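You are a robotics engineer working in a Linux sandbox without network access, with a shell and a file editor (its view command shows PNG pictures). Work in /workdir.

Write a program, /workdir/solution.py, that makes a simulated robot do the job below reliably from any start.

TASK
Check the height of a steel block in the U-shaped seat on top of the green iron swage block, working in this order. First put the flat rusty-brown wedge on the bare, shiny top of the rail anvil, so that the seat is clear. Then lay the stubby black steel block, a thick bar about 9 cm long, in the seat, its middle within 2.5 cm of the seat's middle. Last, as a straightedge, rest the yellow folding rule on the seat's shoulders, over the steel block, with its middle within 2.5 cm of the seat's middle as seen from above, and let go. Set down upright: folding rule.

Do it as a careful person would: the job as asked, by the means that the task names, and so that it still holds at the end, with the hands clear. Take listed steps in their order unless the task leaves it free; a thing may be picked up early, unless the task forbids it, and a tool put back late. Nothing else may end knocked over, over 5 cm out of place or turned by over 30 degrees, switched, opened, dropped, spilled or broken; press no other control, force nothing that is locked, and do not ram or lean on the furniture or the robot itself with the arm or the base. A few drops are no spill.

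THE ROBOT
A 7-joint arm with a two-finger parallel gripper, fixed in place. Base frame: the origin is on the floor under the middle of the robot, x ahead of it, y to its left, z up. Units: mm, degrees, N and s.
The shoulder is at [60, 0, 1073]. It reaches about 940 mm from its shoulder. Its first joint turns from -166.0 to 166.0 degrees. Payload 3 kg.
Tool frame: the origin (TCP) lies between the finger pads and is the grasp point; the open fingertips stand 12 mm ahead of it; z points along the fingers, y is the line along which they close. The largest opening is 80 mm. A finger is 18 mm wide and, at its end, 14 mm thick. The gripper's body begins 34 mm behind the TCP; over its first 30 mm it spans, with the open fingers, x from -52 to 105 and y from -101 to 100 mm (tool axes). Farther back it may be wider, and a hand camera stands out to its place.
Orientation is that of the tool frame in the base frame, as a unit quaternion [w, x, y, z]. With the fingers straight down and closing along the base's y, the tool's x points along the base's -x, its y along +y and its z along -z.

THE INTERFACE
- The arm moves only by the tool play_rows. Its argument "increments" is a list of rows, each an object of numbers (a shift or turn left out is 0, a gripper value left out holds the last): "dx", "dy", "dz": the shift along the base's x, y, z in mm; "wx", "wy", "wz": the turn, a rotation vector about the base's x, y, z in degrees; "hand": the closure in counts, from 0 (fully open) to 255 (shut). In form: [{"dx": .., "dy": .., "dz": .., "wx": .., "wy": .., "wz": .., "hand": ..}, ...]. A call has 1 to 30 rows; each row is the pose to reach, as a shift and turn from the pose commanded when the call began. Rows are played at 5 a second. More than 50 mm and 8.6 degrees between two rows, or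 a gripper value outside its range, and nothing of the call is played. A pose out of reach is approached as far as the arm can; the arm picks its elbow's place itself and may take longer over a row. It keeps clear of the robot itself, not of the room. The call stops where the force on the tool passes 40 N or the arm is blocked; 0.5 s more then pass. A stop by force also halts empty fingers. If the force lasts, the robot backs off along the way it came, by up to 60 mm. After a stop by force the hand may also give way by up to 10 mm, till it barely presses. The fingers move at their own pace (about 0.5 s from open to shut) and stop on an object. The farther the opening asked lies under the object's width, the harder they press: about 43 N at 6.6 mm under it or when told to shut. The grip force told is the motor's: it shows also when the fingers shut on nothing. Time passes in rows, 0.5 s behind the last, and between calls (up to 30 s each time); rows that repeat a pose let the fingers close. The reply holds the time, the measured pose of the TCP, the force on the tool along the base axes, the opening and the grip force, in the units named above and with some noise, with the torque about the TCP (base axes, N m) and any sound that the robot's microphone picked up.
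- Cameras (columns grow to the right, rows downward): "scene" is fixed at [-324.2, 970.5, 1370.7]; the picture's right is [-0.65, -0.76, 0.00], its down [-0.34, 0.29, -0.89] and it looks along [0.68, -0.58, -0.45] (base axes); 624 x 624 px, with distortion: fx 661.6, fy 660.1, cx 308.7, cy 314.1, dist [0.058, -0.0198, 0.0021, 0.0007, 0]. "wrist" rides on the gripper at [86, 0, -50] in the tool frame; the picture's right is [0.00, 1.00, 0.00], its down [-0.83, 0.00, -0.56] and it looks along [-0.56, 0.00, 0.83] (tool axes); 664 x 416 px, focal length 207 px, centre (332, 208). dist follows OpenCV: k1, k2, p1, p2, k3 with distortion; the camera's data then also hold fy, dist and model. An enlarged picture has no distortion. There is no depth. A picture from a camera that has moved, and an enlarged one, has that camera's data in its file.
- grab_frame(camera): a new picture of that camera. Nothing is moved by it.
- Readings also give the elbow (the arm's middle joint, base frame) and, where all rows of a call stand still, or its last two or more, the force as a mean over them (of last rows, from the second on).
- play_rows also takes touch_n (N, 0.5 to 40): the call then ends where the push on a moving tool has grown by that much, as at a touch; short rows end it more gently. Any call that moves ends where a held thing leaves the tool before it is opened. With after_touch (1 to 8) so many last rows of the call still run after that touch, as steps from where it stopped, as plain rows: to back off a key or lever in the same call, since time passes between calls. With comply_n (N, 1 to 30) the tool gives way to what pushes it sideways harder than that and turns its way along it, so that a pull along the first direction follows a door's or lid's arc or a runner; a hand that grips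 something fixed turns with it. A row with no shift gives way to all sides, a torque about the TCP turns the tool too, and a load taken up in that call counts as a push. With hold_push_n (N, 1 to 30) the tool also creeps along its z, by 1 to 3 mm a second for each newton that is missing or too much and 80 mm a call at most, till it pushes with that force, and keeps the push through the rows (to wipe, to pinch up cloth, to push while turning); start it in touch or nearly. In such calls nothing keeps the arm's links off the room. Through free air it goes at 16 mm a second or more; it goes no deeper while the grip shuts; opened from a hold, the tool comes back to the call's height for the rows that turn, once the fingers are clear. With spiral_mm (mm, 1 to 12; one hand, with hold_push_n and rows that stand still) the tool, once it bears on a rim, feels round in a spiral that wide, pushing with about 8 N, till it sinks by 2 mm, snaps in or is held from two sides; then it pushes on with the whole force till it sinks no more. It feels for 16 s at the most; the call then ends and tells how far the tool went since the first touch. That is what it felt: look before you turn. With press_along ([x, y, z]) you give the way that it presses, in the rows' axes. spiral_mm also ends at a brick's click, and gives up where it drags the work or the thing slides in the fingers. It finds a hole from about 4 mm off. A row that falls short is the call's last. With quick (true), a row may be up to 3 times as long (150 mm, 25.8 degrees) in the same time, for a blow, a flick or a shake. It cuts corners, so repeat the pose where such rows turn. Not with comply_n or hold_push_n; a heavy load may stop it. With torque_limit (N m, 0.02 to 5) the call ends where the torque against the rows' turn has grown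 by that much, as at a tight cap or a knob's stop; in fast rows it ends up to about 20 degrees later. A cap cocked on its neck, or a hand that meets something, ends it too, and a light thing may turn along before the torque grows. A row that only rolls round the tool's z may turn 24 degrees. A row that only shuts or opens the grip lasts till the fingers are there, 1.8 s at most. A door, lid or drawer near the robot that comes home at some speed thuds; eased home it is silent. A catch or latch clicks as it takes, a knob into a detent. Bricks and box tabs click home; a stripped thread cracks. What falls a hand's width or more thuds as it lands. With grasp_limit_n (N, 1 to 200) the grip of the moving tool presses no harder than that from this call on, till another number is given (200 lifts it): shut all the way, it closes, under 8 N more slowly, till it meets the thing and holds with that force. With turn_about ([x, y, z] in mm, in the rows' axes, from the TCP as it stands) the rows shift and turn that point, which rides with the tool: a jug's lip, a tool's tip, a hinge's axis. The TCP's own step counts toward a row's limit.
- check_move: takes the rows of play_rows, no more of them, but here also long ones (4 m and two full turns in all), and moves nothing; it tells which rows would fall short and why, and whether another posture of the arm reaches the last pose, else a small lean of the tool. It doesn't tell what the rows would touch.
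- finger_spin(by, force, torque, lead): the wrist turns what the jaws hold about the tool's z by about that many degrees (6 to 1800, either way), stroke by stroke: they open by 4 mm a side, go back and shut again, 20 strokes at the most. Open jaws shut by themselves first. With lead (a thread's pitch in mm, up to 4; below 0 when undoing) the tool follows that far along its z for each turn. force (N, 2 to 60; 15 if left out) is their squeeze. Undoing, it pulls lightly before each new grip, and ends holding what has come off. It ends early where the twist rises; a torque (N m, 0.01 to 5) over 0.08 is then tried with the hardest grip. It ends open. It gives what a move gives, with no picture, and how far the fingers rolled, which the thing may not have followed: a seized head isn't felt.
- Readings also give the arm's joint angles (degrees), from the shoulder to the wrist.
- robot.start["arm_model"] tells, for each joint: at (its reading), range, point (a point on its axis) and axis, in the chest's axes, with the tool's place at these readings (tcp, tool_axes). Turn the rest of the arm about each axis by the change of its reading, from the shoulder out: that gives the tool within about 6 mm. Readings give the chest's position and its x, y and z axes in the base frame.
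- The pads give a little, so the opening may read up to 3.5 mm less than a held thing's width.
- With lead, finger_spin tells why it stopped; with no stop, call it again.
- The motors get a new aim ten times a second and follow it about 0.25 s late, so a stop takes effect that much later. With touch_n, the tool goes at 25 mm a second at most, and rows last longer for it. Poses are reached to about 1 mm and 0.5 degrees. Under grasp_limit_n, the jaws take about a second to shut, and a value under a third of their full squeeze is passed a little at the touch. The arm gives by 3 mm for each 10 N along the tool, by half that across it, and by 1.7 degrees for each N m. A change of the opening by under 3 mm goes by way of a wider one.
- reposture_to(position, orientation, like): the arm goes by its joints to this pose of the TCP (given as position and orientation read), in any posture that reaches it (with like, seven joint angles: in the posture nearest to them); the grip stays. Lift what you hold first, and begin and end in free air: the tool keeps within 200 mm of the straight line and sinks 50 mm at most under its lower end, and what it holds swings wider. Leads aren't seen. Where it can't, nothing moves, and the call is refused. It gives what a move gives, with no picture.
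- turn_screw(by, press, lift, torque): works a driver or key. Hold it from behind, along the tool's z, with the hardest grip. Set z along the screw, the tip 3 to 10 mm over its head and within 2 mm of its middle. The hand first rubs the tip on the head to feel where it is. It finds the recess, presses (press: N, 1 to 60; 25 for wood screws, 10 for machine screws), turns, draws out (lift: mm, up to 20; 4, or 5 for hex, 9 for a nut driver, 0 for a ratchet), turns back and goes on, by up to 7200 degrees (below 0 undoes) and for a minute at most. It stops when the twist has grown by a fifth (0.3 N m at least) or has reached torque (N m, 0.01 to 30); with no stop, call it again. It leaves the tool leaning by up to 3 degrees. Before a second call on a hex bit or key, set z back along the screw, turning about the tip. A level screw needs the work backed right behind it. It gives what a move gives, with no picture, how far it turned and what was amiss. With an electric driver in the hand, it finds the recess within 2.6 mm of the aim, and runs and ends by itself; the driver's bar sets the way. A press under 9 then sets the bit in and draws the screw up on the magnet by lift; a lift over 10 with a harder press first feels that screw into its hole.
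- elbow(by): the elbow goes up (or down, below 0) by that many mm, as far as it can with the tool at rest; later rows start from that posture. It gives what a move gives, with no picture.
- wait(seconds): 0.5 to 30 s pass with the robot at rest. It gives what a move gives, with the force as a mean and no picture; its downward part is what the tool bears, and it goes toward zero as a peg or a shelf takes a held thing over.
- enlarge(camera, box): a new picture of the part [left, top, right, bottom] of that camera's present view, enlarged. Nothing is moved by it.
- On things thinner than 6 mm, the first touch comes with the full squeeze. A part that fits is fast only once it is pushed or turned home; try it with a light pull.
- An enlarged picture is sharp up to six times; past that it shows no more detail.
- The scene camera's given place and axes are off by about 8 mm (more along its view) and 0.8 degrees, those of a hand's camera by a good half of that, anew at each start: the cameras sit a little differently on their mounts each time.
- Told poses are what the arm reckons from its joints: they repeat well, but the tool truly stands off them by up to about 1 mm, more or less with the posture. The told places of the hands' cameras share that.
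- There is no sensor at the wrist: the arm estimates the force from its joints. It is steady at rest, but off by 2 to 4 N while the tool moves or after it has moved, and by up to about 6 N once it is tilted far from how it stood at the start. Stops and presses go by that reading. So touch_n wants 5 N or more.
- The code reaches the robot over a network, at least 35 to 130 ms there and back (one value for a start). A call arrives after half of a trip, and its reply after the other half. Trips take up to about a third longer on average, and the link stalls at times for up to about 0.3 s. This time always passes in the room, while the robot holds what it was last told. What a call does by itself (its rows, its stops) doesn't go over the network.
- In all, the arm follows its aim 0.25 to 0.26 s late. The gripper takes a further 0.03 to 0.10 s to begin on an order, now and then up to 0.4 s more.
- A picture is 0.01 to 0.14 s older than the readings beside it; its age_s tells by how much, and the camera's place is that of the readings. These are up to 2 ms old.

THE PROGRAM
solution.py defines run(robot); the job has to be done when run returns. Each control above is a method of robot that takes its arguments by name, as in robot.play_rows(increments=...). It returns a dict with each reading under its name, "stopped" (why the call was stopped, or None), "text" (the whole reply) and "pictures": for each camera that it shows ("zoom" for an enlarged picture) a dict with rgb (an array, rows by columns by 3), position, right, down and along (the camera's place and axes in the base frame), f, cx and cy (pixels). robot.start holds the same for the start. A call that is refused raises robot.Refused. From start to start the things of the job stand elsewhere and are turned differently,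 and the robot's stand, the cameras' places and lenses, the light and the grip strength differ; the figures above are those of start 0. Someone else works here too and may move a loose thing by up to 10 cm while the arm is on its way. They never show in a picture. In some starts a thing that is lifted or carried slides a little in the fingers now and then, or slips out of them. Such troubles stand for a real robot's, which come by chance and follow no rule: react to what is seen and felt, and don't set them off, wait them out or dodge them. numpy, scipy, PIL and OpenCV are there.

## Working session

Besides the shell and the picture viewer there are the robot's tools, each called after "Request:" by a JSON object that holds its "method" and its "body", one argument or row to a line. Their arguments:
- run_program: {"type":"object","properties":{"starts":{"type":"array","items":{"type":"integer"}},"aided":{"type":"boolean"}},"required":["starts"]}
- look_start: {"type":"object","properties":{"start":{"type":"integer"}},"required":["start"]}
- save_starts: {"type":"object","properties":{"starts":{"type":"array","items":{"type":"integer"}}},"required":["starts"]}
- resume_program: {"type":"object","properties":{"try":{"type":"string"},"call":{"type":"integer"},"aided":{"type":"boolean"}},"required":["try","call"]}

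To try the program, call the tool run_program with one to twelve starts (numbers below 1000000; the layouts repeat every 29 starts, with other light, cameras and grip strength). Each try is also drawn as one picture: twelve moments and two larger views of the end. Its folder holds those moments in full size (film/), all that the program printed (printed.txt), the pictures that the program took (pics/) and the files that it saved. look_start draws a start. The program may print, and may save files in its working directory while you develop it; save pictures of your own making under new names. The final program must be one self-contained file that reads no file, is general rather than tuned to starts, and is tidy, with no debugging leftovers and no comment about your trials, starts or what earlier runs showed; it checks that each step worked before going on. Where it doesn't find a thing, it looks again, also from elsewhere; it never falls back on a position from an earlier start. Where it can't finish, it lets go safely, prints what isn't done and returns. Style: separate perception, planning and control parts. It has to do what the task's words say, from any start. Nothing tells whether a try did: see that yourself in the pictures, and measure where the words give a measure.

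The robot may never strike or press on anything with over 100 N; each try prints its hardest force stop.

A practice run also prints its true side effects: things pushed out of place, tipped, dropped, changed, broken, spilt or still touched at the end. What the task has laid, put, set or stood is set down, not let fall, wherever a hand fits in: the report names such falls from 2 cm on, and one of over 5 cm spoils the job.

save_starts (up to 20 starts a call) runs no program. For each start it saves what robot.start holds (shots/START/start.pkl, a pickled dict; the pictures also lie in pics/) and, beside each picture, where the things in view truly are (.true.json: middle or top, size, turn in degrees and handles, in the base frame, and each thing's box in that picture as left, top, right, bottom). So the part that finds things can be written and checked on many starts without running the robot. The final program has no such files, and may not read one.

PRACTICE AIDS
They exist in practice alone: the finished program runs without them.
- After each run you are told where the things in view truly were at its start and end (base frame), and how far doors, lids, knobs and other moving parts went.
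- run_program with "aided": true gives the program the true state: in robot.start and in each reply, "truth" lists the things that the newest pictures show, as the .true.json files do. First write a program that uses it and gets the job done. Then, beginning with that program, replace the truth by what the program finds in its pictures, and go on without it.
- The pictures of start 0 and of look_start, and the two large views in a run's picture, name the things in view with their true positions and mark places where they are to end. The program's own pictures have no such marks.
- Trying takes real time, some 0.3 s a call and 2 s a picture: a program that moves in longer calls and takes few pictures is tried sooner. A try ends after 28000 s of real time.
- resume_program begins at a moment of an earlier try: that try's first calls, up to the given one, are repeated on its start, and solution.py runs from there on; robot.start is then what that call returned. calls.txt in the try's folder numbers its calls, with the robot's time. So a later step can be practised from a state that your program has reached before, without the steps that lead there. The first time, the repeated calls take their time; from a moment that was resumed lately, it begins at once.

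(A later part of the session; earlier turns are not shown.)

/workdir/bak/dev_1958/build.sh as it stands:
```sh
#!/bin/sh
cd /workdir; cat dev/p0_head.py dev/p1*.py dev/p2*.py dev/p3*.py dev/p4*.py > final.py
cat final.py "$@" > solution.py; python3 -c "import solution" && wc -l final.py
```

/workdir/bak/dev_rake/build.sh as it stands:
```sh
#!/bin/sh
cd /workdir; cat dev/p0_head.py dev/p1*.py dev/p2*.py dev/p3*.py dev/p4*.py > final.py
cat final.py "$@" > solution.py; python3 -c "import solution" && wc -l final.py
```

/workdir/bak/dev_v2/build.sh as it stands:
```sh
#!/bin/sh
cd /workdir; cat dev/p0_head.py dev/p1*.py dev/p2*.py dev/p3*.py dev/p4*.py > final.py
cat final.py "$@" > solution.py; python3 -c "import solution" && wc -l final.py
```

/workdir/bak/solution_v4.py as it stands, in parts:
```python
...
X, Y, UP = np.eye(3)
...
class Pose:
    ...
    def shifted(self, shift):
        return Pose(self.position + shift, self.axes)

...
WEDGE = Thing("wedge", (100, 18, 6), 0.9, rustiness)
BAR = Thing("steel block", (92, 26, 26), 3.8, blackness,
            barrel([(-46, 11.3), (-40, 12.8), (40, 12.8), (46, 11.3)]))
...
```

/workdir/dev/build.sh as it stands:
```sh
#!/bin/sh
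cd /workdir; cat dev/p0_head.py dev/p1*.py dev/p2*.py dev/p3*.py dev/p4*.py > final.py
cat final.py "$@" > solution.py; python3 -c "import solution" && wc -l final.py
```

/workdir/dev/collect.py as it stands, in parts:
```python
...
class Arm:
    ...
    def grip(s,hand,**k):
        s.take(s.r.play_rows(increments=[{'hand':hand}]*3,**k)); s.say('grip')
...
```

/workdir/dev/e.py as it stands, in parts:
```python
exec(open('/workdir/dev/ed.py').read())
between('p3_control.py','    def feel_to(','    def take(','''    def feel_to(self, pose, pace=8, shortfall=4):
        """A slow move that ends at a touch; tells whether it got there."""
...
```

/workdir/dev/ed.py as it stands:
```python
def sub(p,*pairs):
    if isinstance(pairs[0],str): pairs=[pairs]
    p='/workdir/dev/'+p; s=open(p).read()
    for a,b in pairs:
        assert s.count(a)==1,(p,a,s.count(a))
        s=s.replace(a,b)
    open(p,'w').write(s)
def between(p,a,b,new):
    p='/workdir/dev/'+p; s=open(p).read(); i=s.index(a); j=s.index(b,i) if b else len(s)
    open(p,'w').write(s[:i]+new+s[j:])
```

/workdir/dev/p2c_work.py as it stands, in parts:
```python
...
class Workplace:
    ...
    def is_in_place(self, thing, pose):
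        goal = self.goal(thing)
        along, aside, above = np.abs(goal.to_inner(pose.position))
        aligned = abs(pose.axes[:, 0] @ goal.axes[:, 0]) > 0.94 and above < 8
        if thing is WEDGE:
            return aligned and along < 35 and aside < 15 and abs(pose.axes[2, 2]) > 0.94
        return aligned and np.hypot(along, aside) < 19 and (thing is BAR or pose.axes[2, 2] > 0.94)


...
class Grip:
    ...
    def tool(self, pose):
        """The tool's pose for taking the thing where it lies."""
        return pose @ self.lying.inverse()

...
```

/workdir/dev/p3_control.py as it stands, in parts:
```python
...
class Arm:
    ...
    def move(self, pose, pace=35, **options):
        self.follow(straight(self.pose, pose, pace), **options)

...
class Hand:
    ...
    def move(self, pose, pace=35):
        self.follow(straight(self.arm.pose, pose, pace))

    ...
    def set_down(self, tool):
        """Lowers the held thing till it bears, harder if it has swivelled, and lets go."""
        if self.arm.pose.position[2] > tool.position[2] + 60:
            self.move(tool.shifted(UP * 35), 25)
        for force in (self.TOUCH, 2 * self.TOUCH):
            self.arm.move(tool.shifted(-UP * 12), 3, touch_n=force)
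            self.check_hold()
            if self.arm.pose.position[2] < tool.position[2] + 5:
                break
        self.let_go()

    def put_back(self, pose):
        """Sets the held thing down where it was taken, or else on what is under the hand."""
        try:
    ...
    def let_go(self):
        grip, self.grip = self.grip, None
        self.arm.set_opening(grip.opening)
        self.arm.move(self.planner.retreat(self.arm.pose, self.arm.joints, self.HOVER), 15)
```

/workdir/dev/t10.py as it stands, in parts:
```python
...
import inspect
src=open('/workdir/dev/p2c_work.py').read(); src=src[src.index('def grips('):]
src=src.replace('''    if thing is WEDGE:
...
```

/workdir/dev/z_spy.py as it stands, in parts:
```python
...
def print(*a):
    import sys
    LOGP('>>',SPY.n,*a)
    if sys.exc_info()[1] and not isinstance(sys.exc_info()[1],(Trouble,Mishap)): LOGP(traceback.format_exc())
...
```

View /workdir/runs/038_start2028/film.png

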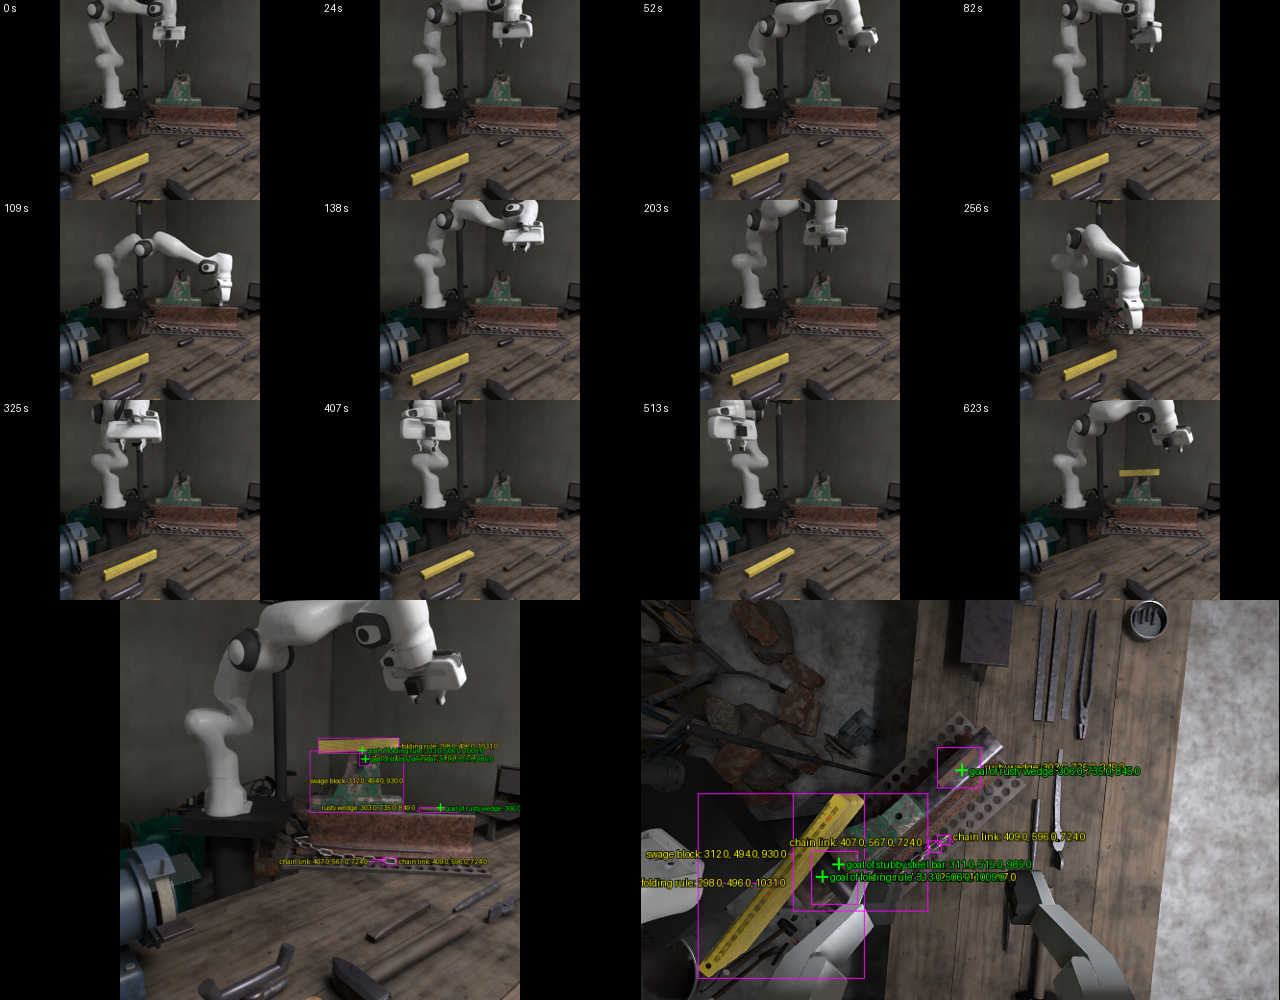

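View /workdir/runs/038_start2024/film.png

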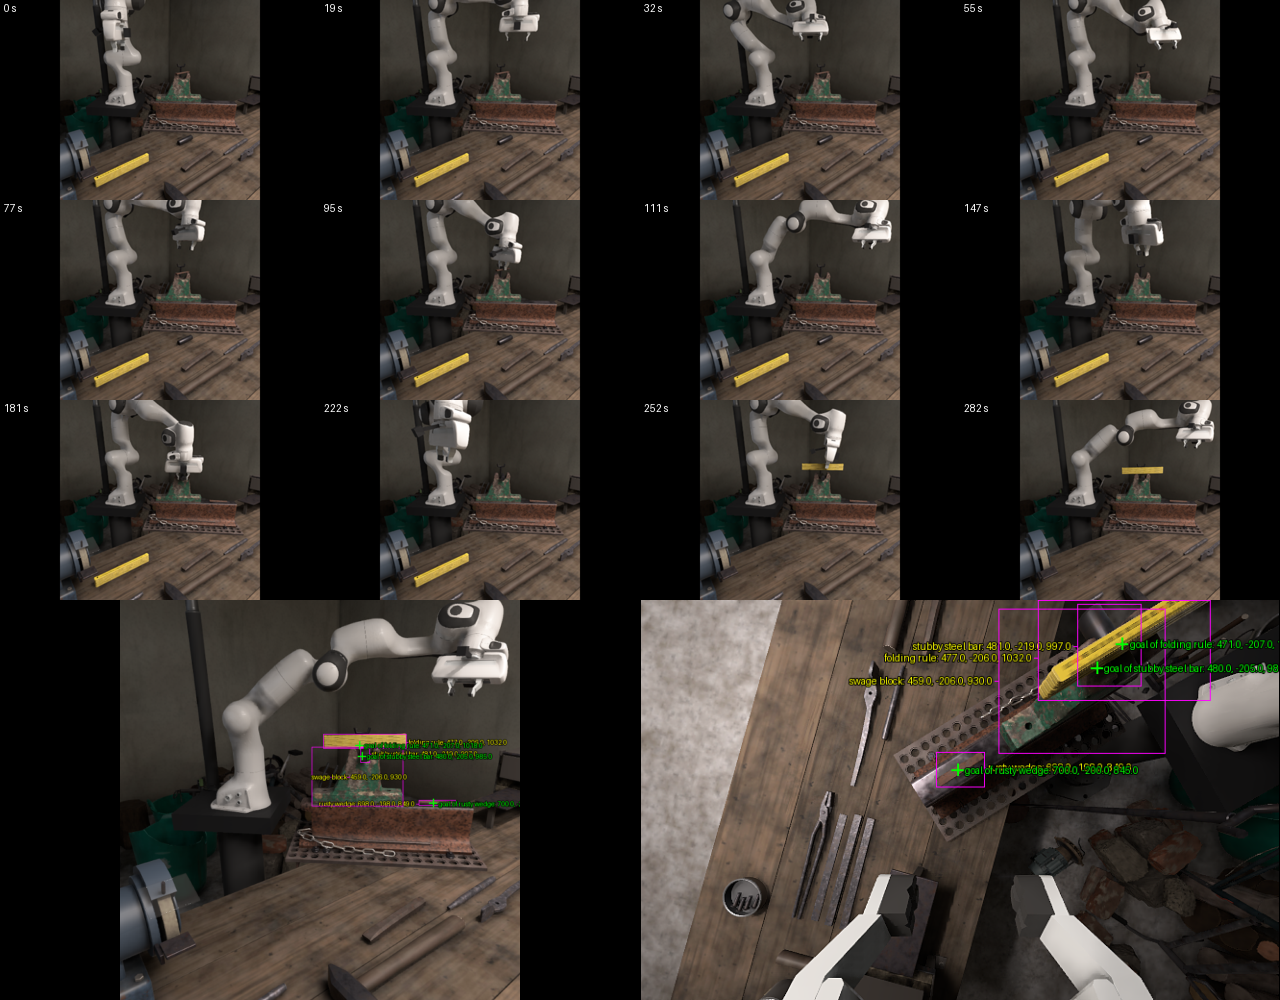

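```bash
cd /workdir && cmp solution.py bak/solution_v4.py && echo v4; diff <(awk '{print $4}' runs/038_start2024/calls.txt) <(awk '{print $4}' runs/036_start1125/calls.txt); awk '{printf "%s:%s:%s ", $1,$2,substr($4,1,3)}' runs/038_start2024/calls.txt; echo; echo; awk '{printf "%s:%s:%s ", $1,$2,substr($4,1,3)}' runs/036_start1125/calls.txt; echo; echo; tail -50 runs/038_start2028/calls.txt | awk '{printf "%s:%s:%s ", $1,$2,substr($4,1,3)}'; ls runs/038_start2028/pics | tail -24
```

```text
v4
11d10
< play_rows
1:0.1:enl 2:2.6:rep 3:3.8:pla 4:3.9:enl 5:6.2:rep 6:7.4:pla 7:7.5:enl 8:9.9:rep 9:11.1:pla 10:11.2:enl 11:12.7:pla 12:15.9:rep 13:17.3:pla 14:17.4:enl 15:19.2:pla 16:19.3:enl 17:22.7:rep 18:24.1:pla 19:24.2:enl 20:26.0:pla 21:26.1:enl 22:28.6:rep 23:30.0:pla 24:30.1:enl 25:31.9:pla 26:32.0:enl 27:33.4:rep 28:34.8:pla 29:34.9:enl 30:36.5:pla 31:36.6:enl 32:38.2:pla 33:38.3:enl 34:39.9:pla 35:40.0:enl 36:49.7:rep 37:51.3:pla 38:51.4:enl 39:51.5:enl 40:53.1:pla 41:53.2:enl 42:53.3:enl 43:54.9:pla 44:55.0:enl 45:55.1:enl 46:56.7:pla 47:56.8:enl 48:56.9:enl 49:59.8:pla 50:61.5:rep 51:62.9:pla 52:63.0:enl 53:64.7:pla 54:64.7:enl 55:66.3:pla 56:66.4:enl 57:68.0:pla 58:68.1:enl 59:76.7:rep 60:78.3:pla 61:79.5:pla 62:83.0:pla 63:83.1:enl 64:85.8:pla 65:90.1:pla 66:91.3:pla 67:93.5:pla 68:95.2:pla 69:99.4:pla 70:103.6:pla 71:104.5:pla 72:106.5:pla 73:108.9:pla 74:111.1:rep 75:112.3:pla 76:112.4:enl 77:114.2:pla 78:114.2:enl 79:115.9:pla 80:116.0:enl 81:117.8:pla 82:117.8:enl 83:122.6:rep 84:123.8:pla 85:123.9:enl 86:124.0:enl 87:125.9:pla 88:125.9:enl 89:126.0:enl 90:127.9:pla 91:128.0:enl 92:128.1:enl 93:129.9:pla 94:129.9:enl 95:130.1:enl 96:147.3:rep 97:148.7:pla 98:150.9:pla 99:159.0:pla 100:159.1:enl 101:161.8:pla 102:164.8:pla 103:166.2:pla 104:171.0:pla 105:176.2:pla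 106:180.8:pla 107:182.2:pla 108:184.2:pla 109:185.8:pla 110:187.3:rep 111:188.7:pla 112:188.8:enl 113:190.4:pla 114:190.5:enl 115:192.1:pla 116:192.2:enl 117:193.8:pla 118:193.9:enl 119:198.5:rep 120:200.1:pla 121:200.2:enl 122:200.3:enl 123:202.1:pla 124:202.2:enl 125:202.3:enl 126:204.3:pla 127:204.4:enl 128:204.5:enl 129:206.3:pla 130:206.4:enl 131:206.5:enl 132:221.6:rep 133:222.8:pla 134:225.0:pla 135:233.1:pla 136:233.2:enl 137:235.8:pla 138:238.8:pla 139:241.0:pla 140:242.2:pla 141:244.0:pla 142:246.2:pla 143:251.6:pla 144:253.9:pla 145:255.3:pla 146:257.3:pla 147:259.5:pla 148:261.0:rep 149:262.4:pla 150:262.5:enl 151:264.1:pla 152:264.2:enl 153:265.8:pla 154:265.9:enl 155:267.5:pla 156:267.6:enl 157:275.3:rep 158:276.7:pla 159:276.8:enl 160:278.6:pla 161:278.7:enl 162:280.3:pla 163:280.4:enl 164:282.2:pla 165:282.3:enl 

1:0.1:enl 2:1.9:rep 3:3.0:pla 4:3.0:enl 5:5.4:rep 6:6.5:pla 7:6.6:enl 8:8.9:rep 9:10.0:pla 10:10.1:enl 11:13.6:rep 12:14.9:pla 13:15.0:enl 14:16.7:pla 15:16.8:enl 16:20.1:rep 17:21.5:pla 18:21.5:enl 19:23.3:pla 20:23.4:enl 21:25.8:rep 22:27.1:pla 23:27.2:enl 24:28.9:pla 25:29.0:enl 26:30.3:rep 27:31.7:pla 28:31.7:enl 29:33.3:pla 30:33.4:enl 31:34.9:pla 32:35.0:enl 33:36.6:pla 34:36.6:enl 35:46.2:rep 36:47.7:pla 37:47.8:enl 38:47.8:enl 39:49.4:pla 40:49.5:enl 41:49.5:enl 42:51.1:pla 43:51.1:enl 44:51.2:enl 45:52.8:pla 46:52.8:enl 47:52.9:enl 48:55.8:pla 49:57.4:rep 50:58.8:pla 51:58.9:enl 52:60.4:pla 53:60.5:enl 54:62.0:pla 55:62.1:enl 56:63.7:pla 57:63.7:enl 58:71.9:rep 59:73.3:pla 60:74.4:pla 61:78.0:pla 62:78.0:enl 63:80.6:pla 64:85.0:pla 65:86.1:pla 66:88.3:pla 67:90.0:pla 68:94.2:pla 69:98.1:pla 70:99.5:pla 71:101.5:pla 72:103.8:pla 73:105.9:rep 74:107.1:pla 75:107.2:enl 76:108.9:pla 77:109.0:enl 78:110.5:pla 79:110.6:enl 80:112.5:pla 81:112.5:enl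 82:116.9:rep 83:118.1:pla 84:118.1:enl 85:118.2:enl 86:120.1:pla 87:120.2:enl 88:120.2:enl 89:122.0:pla 90:122.0:enl 91:122.1:enl 92:124.0:pla 93:124.0:enl 94:124.1:enl 95:140.8:rep 96:142.2:pla 97:144.3:pla 98:152.4:pla 99:152.5:enl 100:155.1:pla 101:158.1:pla 102:159.4:pla 103:164.1:pla 104:169.2:pla 105:173.9:pla 106:175.3:pla 107:177.2:pla 108:178.8:pla 109:180.2:rep 110:181.6:pla 111:181.6:enl 112:183.2:pla 113:183.2:enl 114:184.8:pla 115:184.8:enl 116:186.4:pla 117:186.5:enl 118:190.7:rep 119:192.3:pla 120:192.3:enl 121:192.4:enl 122:194.1:pla 123:194.2:enl 124:194.2:enl 125:196.0:pla 126:196.0:enl 127:196.1:enl 128:198.1:pla 129:198.2:enl 130:198.2:enl 131:213.5:rep 132:214.9:pla 133:217.1:pla 134:225.2:pla 135:225.2:enl 136:227.8:pla 137:230.8:pla 138:232.8:pla 139:233.9:pla 140:235.7:pla 141:237.8:pla 142:242.9:pla 143:245.5:pla 144:246.9:pla 145:248.8:pla 146:250.8:pla 147:252.3:rep 148:253.7:pla 149:253.8:enl 150:255.3:pla 151:255.4:enl 152:256.9:pla 153:257.0:enl 154:258.6:pla 155:258.6:enl 156:266.2:rep 157:267.2:pla 158:267.3:enl 159:269.0:pla 160:269.1:enl 161:270.6:pla 162:270.7:enl 163:272.4:pla 164:272.5:enl 

354:538.0:pla 355:538.1:enl 356:538.2:enl 357:540.1:pla 358:540.2:enl 359:540.3:enl 360:542.1:pla 361:542.2:enl 362:542.4:enl 363:547.8:rep 364:549.4:pla 365:549.5:enl 366:551.4:pla 367:551.5:enl 368:553.3:pla 369:553.4:enl 370:555.2:pla 371:555.3:enl 372:565.0:rep 373:566.4:pla 374:568.6:pla 375:576.8:pla 376:576.9:enl 377:579.6:pla 378:582.8:pla 379:584.3:pla 380:586.7:pla 381:592.3:pla 382:594.6:pla 383:596.1:pla 384:598.1:pla 385:600.5:pla 386:603.2:rep 387:604.6:pla 388:604.8:enl 389:606.4:pla 390:606.5:enl 391:608.2:pla 392:608.3:enl 393:609.3:pla 394:609.5:enl 395:616.2:rep 396:617.9:pla 397:618.0:enl 398:619.6:pla 399:619.7:enl 400:621.1:pla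 401:621.2:enl 402:623.2:pla 403:623.3:enl 409_zoom.json
409_zoom.png
411_zoom.json
411_zoom.png
413_zoom.json
413_zoom.png
419_zoom.json
419_zoom.png
432_zoom.json
432_zoom.png
434_zoom.json
434_zoom.png
436_zoom.json
436_zoom.png
438_zoom.json
438_zoom.png
441_zoom.json
441_zoom.png
443_zoom.json
443_zoom.png
445_zoom.json
445_zoom.png
447_zoom.json
447_zoom.png
```

```bash
cd /workdir && cat > solution.py <<'E'
def run(robot):
    print(robot.start["text"])
E
```

```text
(no output)
```

Request:
{"method": "resume_program", "body": {
  "try": "038_start2024",
  "call": 70
}}

```text
start 2024: the program ran to its end; ended at 104 s after 0 calls; force stops 0; side effects: rusty wedge is still touched; picture: runs/039_start2024/film.png
truly, at the start (base frame, mm): rusty wedge middle [480.0, -205.0, 1019.0], turned 45.0 degrees; anvil face top [700.0, -200.0, 845.0], turned 2.0 degrees; stubby steel bar middle [506.0, -441.0, 718.0], turned 45.0 degrees; swage groove top [480.0, -205.0, 985.0], turned 2.0 degrees; folding rule middle [261.0, -686.0, 722.0], turned 45.0 degrees; swage block middle [459.0, -206.0, 931.0], turned 2.0 degrees
truly, at the end (base frame, mm): rusty wedge middle [697.0, -198.0, 849.0], turned 2.0 degrees; anvil face top [700.0, -200.0, 845.0], turned 2.0 degrees; stubby steel bar middle [506.0, -441.0, 718.0], turned 45.0 degrees; swage groove top [480.0, -205.0, 985.0], turned 2.0 degrees; folding rule middle [261.0, -686.0, 722.0], turned 45.0 degrees; swage block middle [459.0, -206.0, 931.0], turned 2.0 degrees; chain link middle [560.0, -303.0, 724.0], turned to 0.0 degrees (shut 0.0, open 80.0); chain link middle [531.0, -301.0, 724.0], turned to -3.7 degrees (shut 0.0, open 80.0); chain link middle [502.0, -299.0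, 724.0], turned to -0.8 degrees (shut 0.0, open 80.0); chain link middle [473.0, -298.0, 724.0], turned to 2.0 degrees (shut 0.0, open 80.0); round hot punch middle [752.0, -455.0, 713.0], turned 46.0 degrees; chain link middle [444.0, -295.0, 725.0], turned to -5.0 degrees (shut 0.0, open 80.0); chain link middle [413.0, -290.0, 728.0], turned to 2.5 degrees (shut 0.0, open 80.0); wide-jaw tong half middle [851.0, -441.0, 718.0], turned 45.0 degrees; chain link middle [380.0, -288.0, 733.0], turned to 1.7 degrees (shut 0.0, open 80.0); chain link middle [349.0, -278.0, 738.0], turned to -1.0 degrees (shut 0.0, open 80.0)
truly, parts that move: chain link turns from 0 (shut) to 80 (open) degrees: 2 at the start, 2 to 2 on the way, 2 at the end; chain link turns from 0 (shut) to 80 (open) degrees: -6.9 at the start, -6.9 to -6.9 on the way, -6.9 at the end; chain link turns from 0 (shut) to 80 (open) degrees: 5.3 at the start, 5.3 to 5.3 on the way, 5.3 at the end; chain link turns from 0 (shut) to 80 (open) degrees: -1 at the start, -1 to -1 on the way, -1 at the end; chain link turns from 0 (shut) to 80 (open) degrees: 1.7 at the start, 1.7 to 1.7 on the way, 1.7 at the end; chain link turns from 0 (shut) to 80 (open) degrees: 2 at the start, 2 to 2 on the way, 2 at the end; chain link turns from 0 (shut) to 80 (open) degrees: 2 at the start, 2 to 2 on the way, 2 at the end; chain link turns from 0 (shut) to 80 (open) degrees: -5 at the start, -5 to -5 on the way, -5 at the end
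time_s: 103.6
position: [698.3, -197.5, 858.9]
orientation: [-0.089, -0.018, 0.996, -0.002]
force: [-1.2, 0.0, 3.2]
mean force: [-1.34, 0.03, 2.97]
moment: [-0.08, -0.13, 0.0]
grip_width: 16.8
grip_force: 7.6
joint angles: [-17.5, 40.5, 1.3, 89.3, -4.8, 59.9, -15.8]
elbow: [316.1, -79.1, 1259.9]
joints allow a turn about the tool's z of: [160.0, -210.0]
chest position: [-0.1, -0.2, 1073.0]
chest axes: [[1.0, 0.0, 0.0001], [0.0, 1.0, 0.0], [-0.0001, 0.0, 1.0]]
```

Request:
{"method": "resume_program", "body": {
  "try": "038_start2024",
  "call": 71
}}

```text
start 2024: the program ran to its end; ended at 105 s after 0 calls; force stops 0; side effects: none; picture: runs/040_start2024/film.png
truly, at the start (base frame, mm): rusty wedge middle [480.0, -205.0, 1019.0], turned 45.0 degrees; anvil face top [700.0, -200.0, 845.0], turned 2.0 degrees; stubby steel bar middle [506.0, -441.0, 718.0], turned 45.0 degrees; swage groove top [480.0, -205.0, 985.0], turned 2.0 degrees; folding rule middle [261.0, -686.0, 722.0], turned 45.0 degrees; swage block middle [459.0, -206.0, 931.0], turned 2.0 degrees
truly, at the end (base frame, mm): rusty wedge middle [698.0, -198.0, 849.0], turned 2.0 degrees; anvil face top [700.0, -200.0, 845.0], turned 2.0 degrees; stubby steel bar middle [506.0, -441.0, 718.0], turned 45.0 degrees; swage groove top [480.0, -205.0, 985.0], turned 2.0 degrees; folding rule middle [261.0, -686.0, 722.0], turned 45.0 degrees; swage block middle [459.0, -206.0, 931.0], turned 2.0 degrees; chain link middle [560.0, -303.0, 724.0], turned to 0.0 degrees (shut 0.0, open 80.0); chain link middle [531.0, -301.0, 724.0], turned to -3.7 degrees (shut 0.0, open 80.0); chain link middle [502.0, -299.0, 724.0], turned to -0.8 degrees (shut 0.0, open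 80.0); chain link middle [473.0, -298.0, 724.0], turned to 2.0 degrees (shut 0.0, open 80.0); round hot punch middle [752.0, -455.0, 713.0], turned 46.0 degrees; chain link middle [444.0, -295.0, 725.0], turned to -5.0 degrees (shut 0.0, open 80.0); chain link middle [413.0, -290.0, 728.0], turned to 2.5 degrees (shut 0.0, open 80.0); wide-jaw tong half middle [851.0, -441.0, 718.0], turned 45.0 degrees; chain link middle [380.0, -288.0, 733.0], turned to 1.7 degrees (shut 0.0, open 80.0); chain link middle [349.0, -278.0, 738.0], turned to -1.0 degrees (shut 0.0, open 80.0)
truly, parts that move: chain link turns from 0 (shut) to 80 (open) degrees: 0 at the start, 0 to 0 on the way, 0 at the end; chain link turns from 0 (shut) to 80 (open) degrees: -3.7 at the start, -3.7 to -3.7 on the way, -3.7 at the end; chain link turns from 0 (shut) to 80 (open) degrees: -0.8 at the start, -0.8 to -0.8 on the way, -0.8 at the end; chain link turns from 0 (shut) to 80 (open) degrees: 2 at the start, 2 to 2 on the way, 2 at the end; chain link turns from 0 (shut) to 80 (open) degrees: -5 at the start, -5 to -5 on the way, -5 at the end; chain link turns from 0 (shut) to 80 (open) degrees: 2.5 at the start, 2.5 to 2.5 on the way, 2.5 at the end; chain link turns from 0 (shut) to 80 (open) degrees: 1.7 at the start, 1.7 to 1.7 on the way, 1.7 at the end; chain link turns from 0 (shut) to 80 (open) degrees: -1 at the start, -1 to -1 on the way, -1 at the end
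time_s: 105.0
position: [698.4, -197.5, 859.9]
orientation: [-0.089, -0.018, 0.996, -0.002]
force: [-0.9, 0.4, 0.6]
mean force: [-0.92, 0.4, 0.47]
moment: [-0.17, -0.2, -0.03]
grip_width: 31.8
grip_force: 0.0
joint angles: [-17.5, 40.4, 1.3, 89.2, -4.8, 60.1, -15.8]
elbow: [316.1, -79.1, 1259.9]
joints allow a turn about the tool's z of: [160.0, -210.0]
chest position: [-0.0, -0.2, 1073.0]
chest axes: [[1.0, 0.0, 0.0], [0.0, 1.0, 0.0], [0.0, 0.0, 1.0]]
```

Request:
{"method": "resume_program", "body": {
  "try": "038_start2024",
  "call": 72
}}

```text
start 2024: the program ran to its end; ended at 107 s after 0 calls; force stops 1, the hardest at 40 N; side effects: none; picture: runs/041_start2024/film.png
truly, at the start (base frame, mm): rusty wedge middle [480.0, -205.0, 1019.0], turned 45.0 degrees; anvil face top [700.0, -200.0, 845.0], turned 2.0 degrees; stubby steel bar middle [506.0, -441.0, 718.0], turned 45.0 degrees; swage groove top [480.0, -205.0, 985.0], turned 2.0 degrees; folding rule middle [261.0, -686.0, 722.0], turned 45.0 degrees; swage block middle [459.0, -206.0, 931.0], turned 2.0 degrees
truly, at the end (base frame, mm): rusty wedge middle [698.0, -198.0, 849.0], turned 2.0 degrees; anvil face top [700.0, -200.0, 845.0], turned 2.0 degrees; stubby steel bar middle [506.0, -441.0, 718.0], turned 45.0 degrees; swage groove top [480.0, -205.0, 985.0], turned 2.0 degrees; folding rule middle [261.0, -686.0, 722.0], turned 45.0 degrees; swage block middle [459.0, -206.0, 931.0], turned 2.0 degrees; chain link middle [560.0, -303.0, 724.0], turned to 0.0 degrees (shut 0.0, open 80.0); chain link middle [531.0, -301.0, 724.0], turned to -3.7 degrees (shut 0.0, open 80.0); chain link middle [502.0, -299.0, 724.0], turned to -0.8 degrees (shut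 0.0, open 80.0); chain link middle [473.0, -298.0, 724.0], turned to 2.0 degrees (shut 0.0, open 80.0); round hot punch middle [752.0, -455.0, 713.0], turned 46.0 degrees; chain link middle [444.0, -295.0, 725.0], turned to -5.0 degrees (shut 0.0, open 80.0); wide-jaw tong half middle [851.0, -441.0, 718.0], turned 45.0 degrees; chain link middle [413.0, -290.0, 728.0], turned to 2.5 degrees (shut 0.0, open 80.0); chain link middle [380.0, -288.0, 733.0], turned to 1.7 degrees (shut 0.0, open 80.0); chain link middle [349.0, -278.0, 738.0], turned to -1.0 degrees (shut 0.0, open 80.0)
truly, parts that move: chain link turns from 0 (shut) to 80 (open) degrees: 0 at the start, 0 to 0 on the way, 0 at the end; chain link turns from 0 (shut) to 80 (open) degrees: -3.7 at the start, -3.7 to -3.7 on the way, -3.7 at the end; chain link turns from 0 (shut) to 80 (open) degrees: -0.8 at the start, -0.8 to -0.8 on the way, -0.8 at the end; chain link turns from 0 (shut) to 80 (open) degrees: 2 at the start, 2 to 2 on the way, 2 at the end; chain link turns from 0 (shut) to 80 (open) degrees: -5 at the start, -5 to -5 on the way, -5 at the end; chain link turns from 0 (shut) to 80 (open) degrees: 2.5 at the start, 2.5 to 2.5 on the way, 2.5 at the end; chain link turns from 0 (shut) to 80 (open) degrees: 1.7 at the start, 1.7 to 1.7 on the way, 1.7 at the end; chain link turns from 0 (shut) to 80 (open) degrees: -1 at the start, -1 to -1 on the way, -1 at the end
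time_s: 106.5
position: [710.7, -197.3, 927.7]
orientation: [-0.087, -0.015, 0.996, -0.001]
force: [0.5, -0.2, -1.2]
mean force: [0.51, -0.16, -1.3]
moment: [0.07, -0.13, 0.01]
grip_width: 24.8
grip_force: 0.0
joint angles: [-17.2, 37.1, 1.4, 84.2, -4.2, 68.3, -15.8]
elbow: [306.1, -74.1, 1274.9]
joints allow a turn about the tool's z of: [150.0, -210.0]
chest position: [-0.0, -0.2, 1073.0]
chest axes: [[1.0, 0.0, 0.0], [0.0, 1.0, 0.0], [0.0, 0.0, 1.0]]
stops so far: 1, the hardest at 40 N
```

```bash
cd /workdir && dev/build.sh && cmp solution.py bak/solution_v4.py && echo restored
```

```text
1633 final.py
restored
```

```bash
cd /workdir && python3 - <<'E'
exec(open('dev/ed.py').read())
sub('p3_control.py','''        """Lowers the held thing till it bears, harder if it has swivelled, and lets go."""
''','''        """Lowers the held thing till it bears, harder if it has swivelled, and lets go.

        Beside the thin wedge the fingertips may bear too, so they are eased off before opening."""
''')
sub('p3_control.py','''            if self.arm.pose.position[2] < tool.position[2] + 5:
                break
        self.let_go()
''','''            if self.arm.pose.position[2] < tool.position[2] + 5:
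                break
        if self.grip.thing is WEDGE:
            self.arm.move(self.arm.pose.shifted(UP * 2))
        self.let_go()
''')
sub('p2c_work.py','''        return aligned and np.hypot(along, aside) < 19 and (thing is BAR or pose.axes[2, 2] > 0.94)
''','''        centred = np.linalg.norm((pose.position - self.seat)[:2]) < 19
        return aligned and centred and (thing is BAR or pose.axes[2, 2] > 0.94)
''')
E
dev/build.sh && awk 'length>100' solution.py | wc -l && diff solution.py bak/solution_v4.py; cp solution.py bak/solution_v5.py
```

```text
1638 final.py
0
1080,1081c1080
<         centred = np.linalg.norm((pose.position - self.seat)[:2]) < 19
<         return aligned and centred and (thing is BAR or pose.axes[2, 2] > 0.94)
---
>         return aligned and np.hypot(along, aside) < 19 and (thing is BAR or pose.axes[2, 2] > 0.94)
1393,1395c1392
<         """Lowers the held thing till it bears, harder if it has swivelled, and lets go.
< 
<         Beside the thin wedge the fingertips may bear too, so they are eased off before opening."""
---
>         """Lowers the held thing till it bears, harder if it has swivelled, and lets go."""
1403,1404d1399
<         if self.grip.thing is WEDGE:
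<             self.arm.move(self.arm.pose.shifted(UP * 2))
```

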